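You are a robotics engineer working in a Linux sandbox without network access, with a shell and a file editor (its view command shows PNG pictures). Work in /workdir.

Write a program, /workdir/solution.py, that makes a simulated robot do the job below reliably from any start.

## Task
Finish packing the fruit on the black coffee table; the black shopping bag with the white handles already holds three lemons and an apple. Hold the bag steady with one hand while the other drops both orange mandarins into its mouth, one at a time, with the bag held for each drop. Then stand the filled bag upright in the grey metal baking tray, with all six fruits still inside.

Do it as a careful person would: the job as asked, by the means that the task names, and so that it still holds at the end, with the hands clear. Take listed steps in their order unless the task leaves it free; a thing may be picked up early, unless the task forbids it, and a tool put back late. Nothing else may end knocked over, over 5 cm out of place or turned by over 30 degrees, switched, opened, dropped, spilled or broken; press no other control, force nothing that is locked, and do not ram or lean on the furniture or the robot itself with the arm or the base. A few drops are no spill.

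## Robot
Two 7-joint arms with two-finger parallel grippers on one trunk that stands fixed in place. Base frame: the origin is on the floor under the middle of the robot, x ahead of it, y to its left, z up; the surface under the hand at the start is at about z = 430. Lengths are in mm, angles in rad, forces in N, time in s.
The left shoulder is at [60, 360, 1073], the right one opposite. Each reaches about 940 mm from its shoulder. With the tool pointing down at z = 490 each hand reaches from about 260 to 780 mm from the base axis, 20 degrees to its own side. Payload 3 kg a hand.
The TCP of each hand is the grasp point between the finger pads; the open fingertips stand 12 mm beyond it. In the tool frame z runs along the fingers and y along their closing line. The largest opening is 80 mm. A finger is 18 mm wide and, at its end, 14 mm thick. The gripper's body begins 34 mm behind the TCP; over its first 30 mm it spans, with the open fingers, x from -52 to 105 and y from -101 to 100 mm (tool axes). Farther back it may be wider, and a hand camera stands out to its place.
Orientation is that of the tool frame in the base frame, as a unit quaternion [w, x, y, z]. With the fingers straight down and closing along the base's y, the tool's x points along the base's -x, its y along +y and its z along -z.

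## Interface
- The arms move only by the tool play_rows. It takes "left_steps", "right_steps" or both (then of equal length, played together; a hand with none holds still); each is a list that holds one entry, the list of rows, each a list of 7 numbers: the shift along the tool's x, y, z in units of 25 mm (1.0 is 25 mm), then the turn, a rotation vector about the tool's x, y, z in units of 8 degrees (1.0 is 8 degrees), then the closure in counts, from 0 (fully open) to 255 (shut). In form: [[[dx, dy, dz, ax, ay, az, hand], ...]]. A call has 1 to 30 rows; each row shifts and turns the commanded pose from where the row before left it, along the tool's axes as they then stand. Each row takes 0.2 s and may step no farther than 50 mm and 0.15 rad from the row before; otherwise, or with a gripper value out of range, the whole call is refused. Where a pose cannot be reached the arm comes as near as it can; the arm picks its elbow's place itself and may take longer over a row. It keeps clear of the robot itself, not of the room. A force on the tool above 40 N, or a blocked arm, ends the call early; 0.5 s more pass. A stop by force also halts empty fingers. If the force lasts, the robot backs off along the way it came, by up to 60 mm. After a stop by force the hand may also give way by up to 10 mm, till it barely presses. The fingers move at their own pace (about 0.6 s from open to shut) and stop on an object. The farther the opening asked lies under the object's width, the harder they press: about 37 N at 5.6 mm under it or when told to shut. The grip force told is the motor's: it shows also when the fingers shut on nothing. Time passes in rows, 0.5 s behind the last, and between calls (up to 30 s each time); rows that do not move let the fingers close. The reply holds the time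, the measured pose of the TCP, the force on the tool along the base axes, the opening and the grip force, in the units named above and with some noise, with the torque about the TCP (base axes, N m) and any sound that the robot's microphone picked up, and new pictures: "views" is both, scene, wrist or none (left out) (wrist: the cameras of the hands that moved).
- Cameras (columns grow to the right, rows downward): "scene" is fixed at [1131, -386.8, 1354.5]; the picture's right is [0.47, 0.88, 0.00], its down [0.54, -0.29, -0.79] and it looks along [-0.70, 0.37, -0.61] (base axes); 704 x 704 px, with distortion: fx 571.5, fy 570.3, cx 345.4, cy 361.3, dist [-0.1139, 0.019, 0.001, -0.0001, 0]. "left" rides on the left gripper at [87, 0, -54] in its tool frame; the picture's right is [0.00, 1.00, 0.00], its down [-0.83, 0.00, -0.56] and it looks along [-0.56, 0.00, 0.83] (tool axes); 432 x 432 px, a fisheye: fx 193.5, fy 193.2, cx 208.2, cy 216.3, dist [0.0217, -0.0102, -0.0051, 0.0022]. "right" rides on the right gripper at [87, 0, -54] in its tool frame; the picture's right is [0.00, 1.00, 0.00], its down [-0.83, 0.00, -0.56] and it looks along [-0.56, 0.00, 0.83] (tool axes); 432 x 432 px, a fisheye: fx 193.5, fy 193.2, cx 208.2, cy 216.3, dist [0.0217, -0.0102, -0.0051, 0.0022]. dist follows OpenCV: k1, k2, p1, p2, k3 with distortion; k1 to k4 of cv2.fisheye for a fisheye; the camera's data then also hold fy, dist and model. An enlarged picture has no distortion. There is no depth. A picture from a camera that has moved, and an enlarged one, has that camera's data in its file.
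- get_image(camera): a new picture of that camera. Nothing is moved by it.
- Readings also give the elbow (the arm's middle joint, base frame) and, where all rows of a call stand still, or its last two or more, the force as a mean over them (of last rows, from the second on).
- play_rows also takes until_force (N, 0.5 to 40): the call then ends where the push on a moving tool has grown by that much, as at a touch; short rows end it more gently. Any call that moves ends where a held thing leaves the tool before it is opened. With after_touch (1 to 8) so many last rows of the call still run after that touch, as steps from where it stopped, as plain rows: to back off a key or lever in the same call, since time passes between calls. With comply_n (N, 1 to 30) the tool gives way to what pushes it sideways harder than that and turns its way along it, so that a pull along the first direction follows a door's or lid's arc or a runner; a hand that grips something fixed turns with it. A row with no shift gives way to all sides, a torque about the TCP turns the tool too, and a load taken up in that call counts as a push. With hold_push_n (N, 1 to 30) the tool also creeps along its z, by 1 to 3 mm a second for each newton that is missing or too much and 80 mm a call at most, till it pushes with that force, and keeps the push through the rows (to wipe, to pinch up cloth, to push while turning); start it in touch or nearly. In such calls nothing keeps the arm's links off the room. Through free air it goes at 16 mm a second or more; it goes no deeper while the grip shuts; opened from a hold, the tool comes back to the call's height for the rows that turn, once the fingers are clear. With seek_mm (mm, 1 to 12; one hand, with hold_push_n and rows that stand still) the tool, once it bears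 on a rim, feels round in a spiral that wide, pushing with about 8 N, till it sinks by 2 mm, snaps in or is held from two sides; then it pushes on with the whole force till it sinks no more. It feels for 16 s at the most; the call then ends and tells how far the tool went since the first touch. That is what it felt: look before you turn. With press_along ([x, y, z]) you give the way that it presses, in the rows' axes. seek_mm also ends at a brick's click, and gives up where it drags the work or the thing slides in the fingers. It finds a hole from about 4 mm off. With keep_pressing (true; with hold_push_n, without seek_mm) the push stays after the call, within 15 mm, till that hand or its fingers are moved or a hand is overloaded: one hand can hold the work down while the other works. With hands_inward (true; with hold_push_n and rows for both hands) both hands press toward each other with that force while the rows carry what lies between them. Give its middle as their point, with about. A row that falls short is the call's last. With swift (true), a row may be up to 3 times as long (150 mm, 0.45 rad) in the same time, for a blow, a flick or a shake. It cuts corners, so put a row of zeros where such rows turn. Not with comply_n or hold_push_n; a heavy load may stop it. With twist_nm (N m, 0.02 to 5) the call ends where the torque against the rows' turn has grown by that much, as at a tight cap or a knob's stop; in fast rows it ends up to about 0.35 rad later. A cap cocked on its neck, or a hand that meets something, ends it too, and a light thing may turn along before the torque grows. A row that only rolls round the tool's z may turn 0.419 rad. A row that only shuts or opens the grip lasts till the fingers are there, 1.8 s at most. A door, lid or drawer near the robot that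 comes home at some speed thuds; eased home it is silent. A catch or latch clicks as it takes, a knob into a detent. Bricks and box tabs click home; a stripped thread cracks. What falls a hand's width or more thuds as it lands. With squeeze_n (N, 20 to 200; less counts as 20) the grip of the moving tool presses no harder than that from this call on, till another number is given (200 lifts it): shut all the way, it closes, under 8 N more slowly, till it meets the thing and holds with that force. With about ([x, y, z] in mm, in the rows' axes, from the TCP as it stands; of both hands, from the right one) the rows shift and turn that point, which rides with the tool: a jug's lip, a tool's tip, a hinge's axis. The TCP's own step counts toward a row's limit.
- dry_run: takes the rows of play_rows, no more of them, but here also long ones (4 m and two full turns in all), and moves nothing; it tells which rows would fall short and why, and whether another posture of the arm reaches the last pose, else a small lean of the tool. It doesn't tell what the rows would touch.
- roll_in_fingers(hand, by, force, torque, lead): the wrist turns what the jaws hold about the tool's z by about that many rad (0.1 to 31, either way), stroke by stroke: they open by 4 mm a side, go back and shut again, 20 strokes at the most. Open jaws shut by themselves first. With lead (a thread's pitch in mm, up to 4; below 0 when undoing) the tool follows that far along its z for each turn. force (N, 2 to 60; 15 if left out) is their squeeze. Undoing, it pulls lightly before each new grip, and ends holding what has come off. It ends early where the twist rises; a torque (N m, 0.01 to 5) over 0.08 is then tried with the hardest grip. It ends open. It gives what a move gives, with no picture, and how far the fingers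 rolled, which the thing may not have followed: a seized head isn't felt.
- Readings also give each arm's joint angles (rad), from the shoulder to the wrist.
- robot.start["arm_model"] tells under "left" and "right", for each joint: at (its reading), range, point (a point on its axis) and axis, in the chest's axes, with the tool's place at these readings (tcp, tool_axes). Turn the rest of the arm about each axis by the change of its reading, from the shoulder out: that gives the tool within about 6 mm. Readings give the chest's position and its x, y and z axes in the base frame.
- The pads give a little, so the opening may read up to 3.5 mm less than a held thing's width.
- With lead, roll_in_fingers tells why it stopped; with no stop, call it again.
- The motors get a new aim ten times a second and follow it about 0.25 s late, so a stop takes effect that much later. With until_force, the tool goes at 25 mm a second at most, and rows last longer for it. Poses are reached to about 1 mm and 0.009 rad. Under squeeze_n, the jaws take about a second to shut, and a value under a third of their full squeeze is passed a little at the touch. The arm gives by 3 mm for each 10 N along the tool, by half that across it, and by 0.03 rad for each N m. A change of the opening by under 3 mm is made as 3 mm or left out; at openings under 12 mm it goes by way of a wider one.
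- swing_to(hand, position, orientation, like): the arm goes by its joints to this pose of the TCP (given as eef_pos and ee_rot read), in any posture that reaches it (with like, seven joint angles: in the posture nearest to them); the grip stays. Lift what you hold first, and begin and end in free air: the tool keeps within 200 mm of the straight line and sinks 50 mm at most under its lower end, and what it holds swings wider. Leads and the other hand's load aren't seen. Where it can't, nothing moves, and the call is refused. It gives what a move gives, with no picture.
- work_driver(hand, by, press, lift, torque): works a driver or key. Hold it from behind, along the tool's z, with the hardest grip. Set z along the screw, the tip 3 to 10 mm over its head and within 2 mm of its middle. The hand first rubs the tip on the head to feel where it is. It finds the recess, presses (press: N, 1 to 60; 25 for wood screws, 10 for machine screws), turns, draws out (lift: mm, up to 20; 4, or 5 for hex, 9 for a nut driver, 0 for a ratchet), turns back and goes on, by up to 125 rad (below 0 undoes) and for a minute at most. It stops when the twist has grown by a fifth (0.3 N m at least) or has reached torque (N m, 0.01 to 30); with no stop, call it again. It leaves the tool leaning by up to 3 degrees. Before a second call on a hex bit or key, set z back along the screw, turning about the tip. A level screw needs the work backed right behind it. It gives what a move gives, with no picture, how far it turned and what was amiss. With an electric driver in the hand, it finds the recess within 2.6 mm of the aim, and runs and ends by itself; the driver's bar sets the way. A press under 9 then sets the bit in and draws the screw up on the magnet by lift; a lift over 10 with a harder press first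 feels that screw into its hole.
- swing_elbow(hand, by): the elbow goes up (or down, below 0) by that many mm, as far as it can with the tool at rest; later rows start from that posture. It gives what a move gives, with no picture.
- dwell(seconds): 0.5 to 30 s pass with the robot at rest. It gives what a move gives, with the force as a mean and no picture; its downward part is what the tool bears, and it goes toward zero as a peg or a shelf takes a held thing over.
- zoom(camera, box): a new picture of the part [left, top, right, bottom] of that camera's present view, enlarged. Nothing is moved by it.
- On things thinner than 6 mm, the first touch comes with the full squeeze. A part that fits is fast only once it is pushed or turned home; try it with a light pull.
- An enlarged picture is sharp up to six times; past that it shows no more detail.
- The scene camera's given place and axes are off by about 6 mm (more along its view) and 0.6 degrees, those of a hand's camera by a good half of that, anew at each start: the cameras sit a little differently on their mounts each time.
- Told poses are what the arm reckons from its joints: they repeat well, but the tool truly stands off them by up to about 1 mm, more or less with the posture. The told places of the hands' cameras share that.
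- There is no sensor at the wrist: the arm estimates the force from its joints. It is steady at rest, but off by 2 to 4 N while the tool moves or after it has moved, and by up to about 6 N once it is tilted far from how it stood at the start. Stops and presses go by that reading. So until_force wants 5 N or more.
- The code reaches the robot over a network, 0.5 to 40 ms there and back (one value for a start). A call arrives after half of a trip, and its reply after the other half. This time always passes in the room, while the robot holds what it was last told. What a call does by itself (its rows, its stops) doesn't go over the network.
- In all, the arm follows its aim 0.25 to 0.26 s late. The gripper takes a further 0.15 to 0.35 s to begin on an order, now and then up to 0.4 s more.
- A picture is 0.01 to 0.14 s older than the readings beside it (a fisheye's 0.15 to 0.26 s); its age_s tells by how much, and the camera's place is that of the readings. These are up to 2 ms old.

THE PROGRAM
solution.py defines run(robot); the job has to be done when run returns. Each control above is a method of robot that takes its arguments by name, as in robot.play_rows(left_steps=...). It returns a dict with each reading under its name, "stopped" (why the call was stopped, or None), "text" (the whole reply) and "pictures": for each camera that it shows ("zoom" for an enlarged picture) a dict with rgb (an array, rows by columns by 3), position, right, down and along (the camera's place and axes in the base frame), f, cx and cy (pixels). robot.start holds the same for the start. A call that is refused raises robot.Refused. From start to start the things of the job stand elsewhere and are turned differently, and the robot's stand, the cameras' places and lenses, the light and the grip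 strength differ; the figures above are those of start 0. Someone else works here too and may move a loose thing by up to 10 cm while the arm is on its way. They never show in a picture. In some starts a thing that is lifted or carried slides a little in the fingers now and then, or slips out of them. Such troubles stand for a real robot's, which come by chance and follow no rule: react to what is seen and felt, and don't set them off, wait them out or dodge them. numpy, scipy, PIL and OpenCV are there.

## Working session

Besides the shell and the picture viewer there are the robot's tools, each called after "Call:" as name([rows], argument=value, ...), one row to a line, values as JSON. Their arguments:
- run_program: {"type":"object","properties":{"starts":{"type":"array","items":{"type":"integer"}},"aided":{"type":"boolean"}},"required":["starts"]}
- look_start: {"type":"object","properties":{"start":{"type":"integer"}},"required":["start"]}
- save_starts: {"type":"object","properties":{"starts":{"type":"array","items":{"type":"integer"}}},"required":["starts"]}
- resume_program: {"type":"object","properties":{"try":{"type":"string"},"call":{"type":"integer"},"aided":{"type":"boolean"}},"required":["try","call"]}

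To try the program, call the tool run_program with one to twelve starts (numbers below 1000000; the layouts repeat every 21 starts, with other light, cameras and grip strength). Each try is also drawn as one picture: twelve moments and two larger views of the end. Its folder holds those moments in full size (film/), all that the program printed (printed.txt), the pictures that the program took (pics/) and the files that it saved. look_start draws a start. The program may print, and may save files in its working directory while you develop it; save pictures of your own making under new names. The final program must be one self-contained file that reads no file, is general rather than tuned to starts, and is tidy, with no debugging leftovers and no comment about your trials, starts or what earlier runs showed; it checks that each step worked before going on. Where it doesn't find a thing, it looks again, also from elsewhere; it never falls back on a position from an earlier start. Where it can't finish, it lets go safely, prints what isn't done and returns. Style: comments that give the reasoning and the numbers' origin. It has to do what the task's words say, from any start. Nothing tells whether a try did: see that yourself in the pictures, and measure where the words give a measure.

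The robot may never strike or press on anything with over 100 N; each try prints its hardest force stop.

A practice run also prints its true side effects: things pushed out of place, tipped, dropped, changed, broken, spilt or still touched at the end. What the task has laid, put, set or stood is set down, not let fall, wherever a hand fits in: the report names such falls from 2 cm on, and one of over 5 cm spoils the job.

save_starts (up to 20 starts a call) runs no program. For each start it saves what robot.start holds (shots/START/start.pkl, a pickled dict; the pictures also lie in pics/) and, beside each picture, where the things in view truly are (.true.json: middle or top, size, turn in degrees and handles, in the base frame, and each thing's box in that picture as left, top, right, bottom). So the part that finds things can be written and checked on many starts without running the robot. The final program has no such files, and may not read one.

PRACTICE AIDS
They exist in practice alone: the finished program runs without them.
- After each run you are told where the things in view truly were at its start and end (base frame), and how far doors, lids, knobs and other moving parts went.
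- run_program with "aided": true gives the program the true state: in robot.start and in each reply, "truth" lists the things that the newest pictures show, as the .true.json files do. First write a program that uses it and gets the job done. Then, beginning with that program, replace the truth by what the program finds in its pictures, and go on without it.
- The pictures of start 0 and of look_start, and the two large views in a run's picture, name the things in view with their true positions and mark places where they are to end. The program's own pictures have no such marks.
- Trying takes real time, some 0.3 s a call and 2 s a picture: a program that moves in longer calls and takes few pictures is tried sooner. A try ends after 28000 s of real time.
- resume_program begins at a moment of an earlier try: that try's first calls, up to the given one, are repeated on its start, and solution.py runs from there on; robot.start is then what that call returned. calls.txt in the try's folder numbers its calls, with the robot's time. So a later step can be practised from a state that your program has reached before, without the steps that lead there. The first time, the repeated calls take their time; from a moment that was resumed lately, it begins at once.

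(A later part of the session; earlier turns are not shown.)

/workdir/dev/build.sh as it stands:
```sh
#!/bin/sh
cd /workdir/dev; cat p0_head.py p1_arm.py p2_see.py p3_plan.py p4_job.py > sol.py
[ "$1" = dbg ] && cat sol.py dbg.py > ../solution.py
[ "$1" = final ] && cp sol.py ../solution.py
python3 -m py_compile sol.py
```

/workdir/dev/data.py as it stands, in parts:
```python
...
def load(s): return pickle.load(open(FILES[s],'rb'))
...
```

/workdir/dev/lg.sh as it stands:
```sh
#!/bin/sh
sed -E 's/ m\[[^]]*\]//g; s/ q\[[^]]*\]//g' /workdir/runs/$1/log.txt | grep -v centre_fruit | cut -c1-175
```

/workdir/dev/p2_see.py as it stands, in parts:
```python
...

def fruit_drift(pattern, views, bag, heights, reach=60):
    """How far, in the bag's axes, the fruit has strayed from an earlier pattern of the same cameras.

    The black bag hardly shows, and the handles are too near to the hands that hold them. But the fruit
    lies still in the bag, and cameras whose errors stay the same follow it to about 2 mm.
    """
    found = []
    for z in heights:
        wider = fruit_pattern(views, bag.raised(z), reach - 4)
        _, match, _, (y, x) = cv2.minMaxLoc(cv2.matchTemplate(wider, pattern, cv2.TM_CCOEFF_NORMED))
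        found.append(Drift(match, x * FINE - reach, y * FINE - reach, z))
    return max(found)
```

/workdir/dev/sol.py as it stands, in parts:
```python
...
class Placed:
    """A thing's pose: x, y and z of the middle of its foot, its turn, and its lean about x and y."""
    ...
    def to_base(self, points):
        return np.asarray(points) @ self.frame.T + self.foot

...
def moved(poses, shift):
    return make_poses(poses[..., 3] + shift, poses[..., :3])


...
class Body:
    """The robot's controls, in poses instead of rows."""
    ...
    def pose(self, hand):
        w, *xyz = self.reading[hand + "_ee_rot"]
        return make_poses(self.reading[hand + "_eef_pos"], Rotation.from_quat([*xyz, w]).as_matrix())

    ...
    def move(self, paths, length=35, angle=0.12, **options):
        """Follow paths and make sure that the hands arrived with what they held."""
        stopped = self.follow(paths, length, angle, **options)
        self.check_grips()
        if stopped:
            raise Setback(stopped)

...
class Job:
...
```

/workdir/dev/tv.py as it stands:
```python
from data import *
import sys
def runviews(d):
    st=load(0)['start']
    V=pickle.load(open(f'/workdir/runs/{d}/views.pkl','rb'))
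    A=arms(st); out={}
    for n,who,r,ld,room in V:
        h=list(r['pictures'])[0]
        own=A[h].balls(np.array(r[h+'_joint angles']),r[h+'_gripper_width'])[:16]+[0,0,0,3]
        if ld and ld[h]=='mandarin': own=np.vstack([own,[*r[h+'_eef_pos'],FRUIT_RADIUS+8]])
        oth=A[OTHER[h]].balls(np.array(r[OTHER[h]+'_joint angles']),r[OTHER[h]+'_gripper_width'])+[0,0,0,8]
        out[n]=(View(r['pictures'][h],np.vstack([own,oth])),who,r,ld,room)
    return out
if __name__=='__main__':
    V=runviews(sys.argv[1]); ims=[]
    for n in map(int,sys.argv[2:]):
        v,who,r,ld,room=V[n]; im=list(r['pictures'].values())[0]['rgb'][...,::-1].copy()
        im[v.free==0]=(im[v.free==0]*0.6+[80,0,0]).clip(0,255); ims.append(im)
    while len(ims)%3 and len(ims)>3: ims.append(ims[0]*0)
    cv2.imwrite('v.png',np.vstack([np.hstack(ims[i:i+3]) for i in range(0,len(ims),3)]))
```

```bash
cd /workdir/dev; for s in 113 155 96 102 112 166; do echo == $s; ./lg.sh 024_start$s | grep -E "SETBACK|REFUSED|fruit_drift|count_fruit|heard|STOP" | sed -E 's/fruit_drift//; s/\.0([],])/\1/g; s/.*play_ ([a-z_]*).*STOP.*/STOP:\1/; s/.*play_ ([a-z_]*<[a-z_]*).*heard/H:\1/' | cut -c1-90 | tr -s ' ' | tr '\n' ' '; echo; done
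```

```text
== 113
 count_fruit 4 H:set_grip<drop: thud   count_fruit 5 STOP:put_down  count_fruit 5  count_fruit 6  count_fruit 6  [0.72, -2, -2, -5]  [0.97, 18, 0, -5]  [0.83, -10, 4, 10]  [0.67, -2, -2, 0]  [0.94, 6, -2, -5]  [0.92, -4, -2, 5]  [0.98, 4, -2, -5]  [0.89, 4, 0, 5]  [0.79, 2, -6, 5]  [0.89, 0, -4, 5]  [0.68, 0, -2, 10]  [0.88, 8, 4, -10]  [0.63, -2, -2, 5]  count_fruit 6 
== 155
STOP:put_down  count_fruit 4 H:set_grip<drop: thud   count_fruit 5 STOP:put_down  count_fruit 5 H:set_grip<drop: thud   count_fruit 6  count_fruit 6  [0.66, -2, 0, 0]  [0.95, 26, 0, -10]  [0.83, -20, -4, 10]  [0.67, -2, 4, 5]  [0.86, 6, -6, -15]  [0.84, -6, -2, 5]  [0.95, 4, -2, -10]  [0.84, 6, 0, 5]  [0.88, -2, -4, 5]  [0.79, 2, -8, 5]  [0.66, -2, -4, 10]  [0.9, 6, 0, -5]  [0.69, -4, 6, 5]  count_fruit 6 
== 96
 count_fruit 4 H:set_grip<drop: thud   count_fruit 5 H:set_grip<drop: thud, thud   count_fruit 6  count_fruit 6  [0.85, 0, 0, 0]  [0.97, -8, 0, -5]  [0.97, 4, -2, 5]  [0.98, 0, -2, -10]  [0.9, -8, -2, 5]  [0.79, 4, -2, 5]  [0.86, 2, 2, 0]  [0.96, 2, -2, 5]  count_fruit 6 
== 102
 count_fruit 4 H:set_grip<drop: thud   count_fruit 5 H:set_grip<drop: thud   count_fruit 6  count_fruit 6  [0.79, 0, 0, 0]  [0.91, -20, 4, -5]  [0.86, 14, -2, 5]  [0.75, 0, 0, 0]  [0.98, 2, 0, -5]  [0.98, 0, 0, 5]  [0.98, 2, 0, -10]  [0.96, -2, -4, 0]  [0.95, 0, 4, 0]  [0.9, 0, -2, 0]  [0.95, 0, 2, 5]  count_fruit 6 
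== 112
 count_fruit 4 H:set_grip<drop: thud   count_fruit 5 STOP:put_down  count_fruit 5 H:set_grip<drop: thud, thud   count_fruit 6  count_fruit 6  [0.77, 0, 0, 0]  [0.95, -12, 0, -10]  [0.93, 8, -2, 5]  [0.98, -4, 0, -5]  [0.96, 0, 0, 0]  [0.9, 0, 0, 0]  [0.94, -2, 8, 0]  [0.91, 4, -2, 5]  count_fruit 6 
== 166
 count_fruit 4 22 swing_to enter<act<drop<pack<advance REFUSED it found no way there; nothing moved H:set_grip<drop: thud   count_fruit 5 H:set_grip<drop: thud   count_fruit 6  count_fruit 6  [0.59, 0, 4, -5]  [0.94, -12, -2, -5]  [0.94, 6, 2, 5]  [0.98, -2, 4, -5]  [0.91, 4, 0, 0]  [0.76, -4, 10, 10]  [0.77, -2, 6, 5]  [0.83, -2, -2, 10]  count_fruit 6 
```

View /workdir/runs/024_start113/film.png

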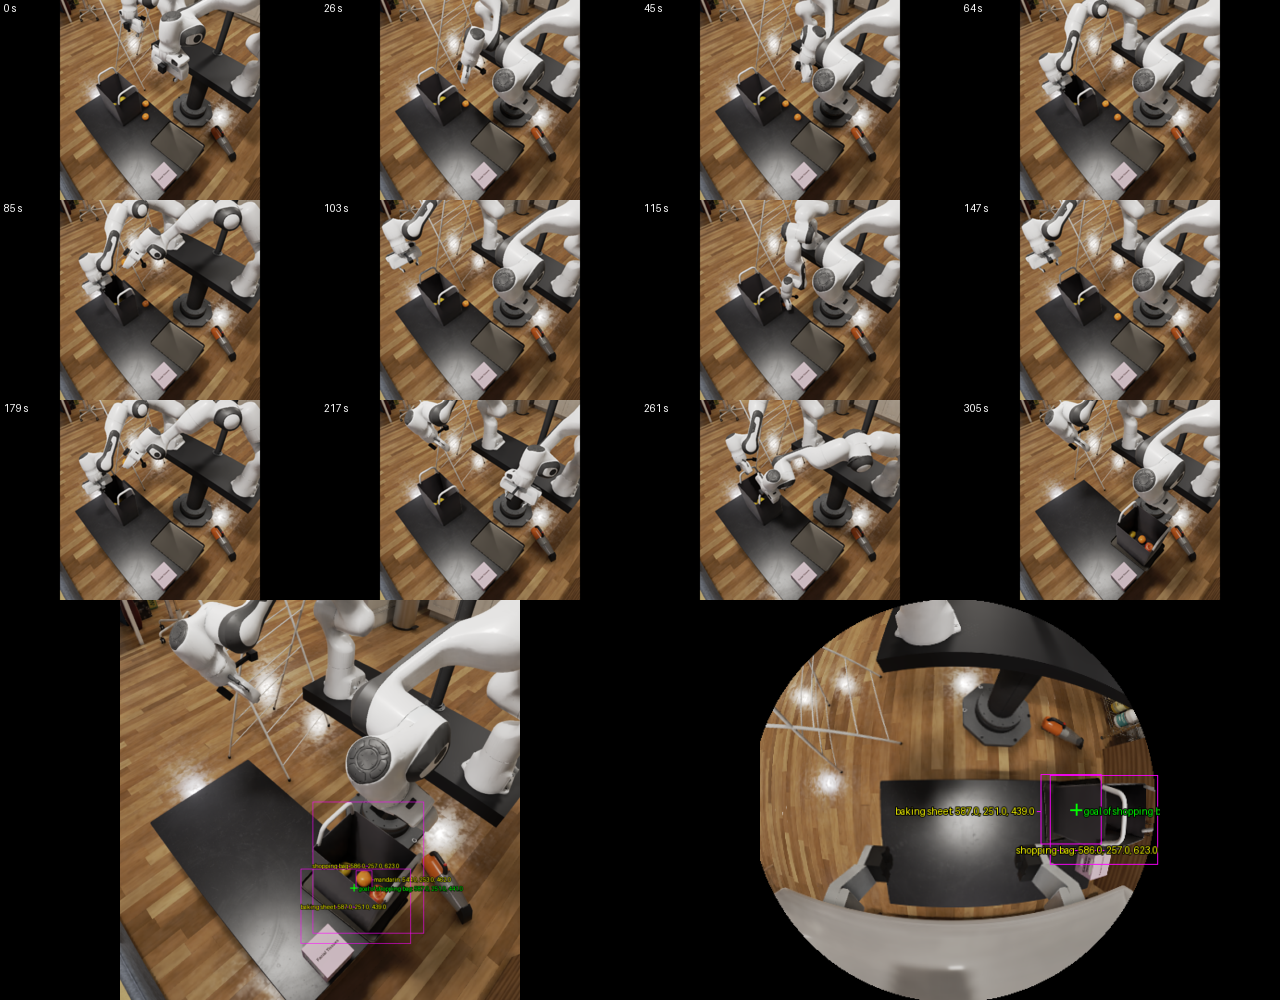

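```bash
cd /workdir/dev && mkdir -p old/c24 && cp p*.py old/c24/ && python3 - <<'E'
from sets import *
for s in range(21):
    T_=load(s)['T']; print(s,[int(v) for v in T_['shopping bag'][0]['centre'][:2]],[int(v) for v in T_['baking sheet'][0]['centre'][:2]],int(T_['baking sheet'][0]['yaw']),end=' | ')
E
cat > inj.py <<'E'


# ---- dev: injected faults, keyed by layout (true bag place)
_run2 = run
def run(robot):
    t = [t for t in robot.start['truth'] if t['name'] == 'shopping bag'][0]
    faults = dict(FAULTS[tuple(int(round(v)) for v in t['centre'][:2])])
    def after(cls, name, key, fn, nth=1):
        f = getattr(cls, name); n = [0]
        def w(self, *a, **k):
            r = f(self, *a, **k); n[0] += 1
            if key in faults and n[0] == nth:
                print('INJECT', key, faults[key]); fn(self, faults[key], *a)
            return r
        setattr(cls, name, w)
    def tray(job, v): job.room = job.room._replace(tray=Placed([*job.room.tray.to_base([*v, 0]), *job.room.tray.pose[3:]]))
    def bag(job, v, *a): job.room = job.room._replace(bag=Placed(job.room.bag.pose + [*v, 0, 0, 0, 0]))
    def mand(job, v, *a): job.room = job.room._replace(mandarins=[m + [*v, 0] for m in job.room.mandarins])
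    def let(job, hand):
        job.body.robot.play_rows(**{hand + '_steps': [[[0] * 7] * 4]})
    after(Job, 'measure_tray', 'tray', tray)
    after(Job, 'survey', 'bag', bag)
    after(Job, 'survey', 'mand', mand)
    after(Job, 'measure_tray', 'bag2', bag)
    f = Job.move_bag
    def mb(job, places, parts):
        if 'ring' in faults and len(places) == 4:
            hand = faults.pop('ring'); print('INJECT ring', hand); f(job, places[:2], parts[:2]); let(job, hand); return f(job, places[2:], parts[2:])
        return f(job, places, parts)
    Job.move_bag = mb
    sg = Body.set_grip
    def set_grip(body, hands, load):
        sg(body, hands, load)
        if load == 'mandarin' and 'slip' in faults:
            h = faults.pop('slip'); print('INJECT slip', h); hand = hands[0]
            body.move({hand: [moved(body.pose(hand), [0, 0, h])]}, 25)
            body.robot.play_rows(**{hand + '_steps': [[[0] * 7] * 4]})
    Body.set_grip = set_grip
    _run2(robot)
FAULTS = {
    (491, 180): dict(tray=(40, 0), mand=(45, -30)),
    (440, 243): dict(tray=(0, -70), slip=60),
    (440, 224): dict(ring='right', bag=(-60, 20)),
    (499, 180): dict(tray=(-30, 25), bag2=(50, -50)),
    (691, -280): dict(slip=120, ring='left'),
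}
E
./build.sh; cat sol.py dbg.py inj.py > ../solution.py
```

```text
0 [371, 180] [581, -319] 81 | 1 [499, 180] [603, -350] 97 | 2 [440, 283] [629, -242] -97 | 3 [491, 180] [541, -260] 90 | 4 [472, 130] [445, -297] -1 | 5 [440, 318] [583, -251] -23 | 6 [440, 294] [574, -137] 174 | 7 [440, 314] [578, -284] -82 | 8 [691, -280] [587, 251] -84 | 9 [486, 230] [536, -210] 90 | 10 [440, 330] [527, -328] -96 | 11 [504, 180] [554, -260] 90 | 12 [440, 224] [568, -295] 6 | 13 [333, 230] [457, -258] 9 | 14 [440, 289] [586, -207] 75 | 15 [440, 299] [607, -213] 2 | 16 [482, 130] [532, -310] 90 | 17 [395, 180] [529, -365] 15 | 18 [356, 230] [505, -318] 12 | 19 [399, 180] [565, -360] 54 | 20 [440, 243] [490, -197] 90 | 
```

Call:
run_program(starts=[3,20,12,1,8], aided=true)

```text
start 3: the program ran to its end; ended at 295 s after 199 calls; force stops 0; side effects: none; picture: runs/025_start3/film.png
truly, at the start (base frame, mm): shopping bag middle [491.0, 180.0, 619.0], turned 0.0 degrees; mandarin middle [585.0, -31.0, 454.0], turned -10.0 degrees; mandarin middle [348.0, -38.0, 454.0], turned -66.0 degrees; baking sheet middle [541.0, -260.0, 439.0], turned 90.0 degrees
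truly, at the end (base frame, mm): shopping bag middle [524.0, -262.0, 623.0], turned 2.0 degrees; mandarin middle [487.0, -294.0, 466.0], turned -175.0 degrees; mandarin middle [453.0, -235.0, 466.0], turned 83.0 degrees; baking sheet middle [541.0, -261.0, 439.0], turned 90.0 degrees
INJECT mand (45, -30)
Setback: the mandarin is no longer where it was
INJECT tray (40, 0)
Setback: the bag is not where the hands are
Done: the bag stands in the tray with all its fruit.

start 20: the program ran to its end; ended at 298 s after 208 calls; force stops 0; side effects: none; picture: runs/025_start20/film.png
truly, at the start (base frame, mm): shopping bag middle [440.0, 243.0, 619.0], turned 0.0 degrees; mandarin middle [541.0, 54.0, 454.0], turned 94.0 degrees; mandarin middle [357.0, 57.0, 454.0], turned 11.0 degrees; baking sheet middle [490.0, -197.0, 439.0], turned 90.0 degrees
truly, at the end (base frame, mm): shopping bag middle [498.0, -195.0, 623.0], turned 0.0 degrees; mandarin middle [563.0, -212.0, 465.0], turned -15.0 degrees; mandarin middle [512.0, -154.0, 466.0], turned -170.0 degrees; baking sheet middle [490.0, -198.0, 439.0], turned 90.0 degrees
INJECT slip 60
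Setback: the right hand does not hold the mandarin
INJECT tray (0, -70)
Setback: the tray is no longer where it was
Done: the bag stands in the tray with all its fruit.

start 12: the program ran to its end; ended at 303 s after 189 calls; force stops 0; side effects: none; picture: runs/025_start12/film.png
truly, at the start (base frame, mm): shopping bag middle [440.0, 224.0, 619.0], turned 0.0 degrees; mandarin middle [557.0, -32.0, 454.0], turned 23.0 degrees; mandarin middle [343.0, 23.0, 454.0], turned 52.0 degrees; baking sheet middle [568.0, -295.0, 439.0], turned 6.0 degrees
truly, at the end (base frame, mm): shopping bag middle [589.0, -323.0, 623.0], turned 96.0 degrees; mandarin middle [586.0, -340.0, 466.0], turned -80.0 degrees; mandarin middle [604.0, -286.0, 465.0], turned -49.0 degrees; baking sheet middle [586.0, -307.0, 439.0], turned 4.0 degrees
INJECT bag (-60, 20)
Setback: the bag is no longer where it was
INJECT ring right
Setback: the bag is not where the hands are
Done: the bag stands in the tray with all its fruit.

start 1: the program ran to its end; ended at 223 s after 135 calls; force stops 0; side effects: none; picture: runs/025_start1/film.png
truly, at the start (base frame, mm): shopping bag middle [499.0, 180.0, 619.0], turned 0.0 degrees; mandarin middle [529.0, -72.0, 454.0], turned 129.0 degrees; mandarin middle [413.0, -24.0, 454.0], turned 95.0 degrees; baking sheet middle [603.0, -350.0, 439.0], turned 97.0 degrees
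truly, at the end (base frame, mm): shopping bag middle [605.0, -352.0, 623.0], turned 7.0 degrees; mandarin middle [559.0, -382.0, 466.0], turned 42.0 degrees; mandarin middle [623.0, -349.0, 462.0], turned 38.0 degrees; baking sheet middle [603.0, -350.0, 439.0], turned 97.0 degrees
INJECT tray (-30, 25)
INJECT bag2 (50, -50)
Setback: the bag is no longer where it was
Done: the bag stands in the tray with all its fruit.

start 8: the program ran to its end; ended at 733 s after 475 calls; force stops 0; side effects: shopper was dropped, not set down; picture: runs/025_start8/film.png
truly, at the start (base frame, mm): shopping bag middle [691.0, -280.0, 619.0], turned 180.0 degrees; mandarin middle [522.0, -185.0, 454.0], turned 140.0 degrees; mandarin middle [605.0, -89.0, 454.0], turned 91.0 degrees; baking sheet middle [587.0, 251.0, 439.0], turned -84.0 degrees
truly, at the end (base frame, mm): shopping bag middle [752.0, -289.0, 619.0], turned 161.0 degrees; mandarin middle [842.0, -219.0, 463.0], turned 15.0 degrees; mandarin middle [765.0, -306.0, 459.0], turned 36.0 degrees; baking sheet middle [587.0, 252.0, 439.0], turned -83.0 degrees
INJECT slip 120
Setback: the right hand does not hold the mandarin
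Setback: the mandarin does not show in the bag
INJECT ring left
Setback: the left hand does not hold the handle
Setback: the bag is no longer where it was
Setback: cannot find the bag
Setback: cannot find the bag
Setback: cannot find the bag
Setback: cannot find the bag
Setback: cannot find the bag
Setback: the arms cannot carry the bag to the tray
Setback: the arms cannot carry the bag to the tray
Not done: the bag has not been seen to stand upright in the tray.
```

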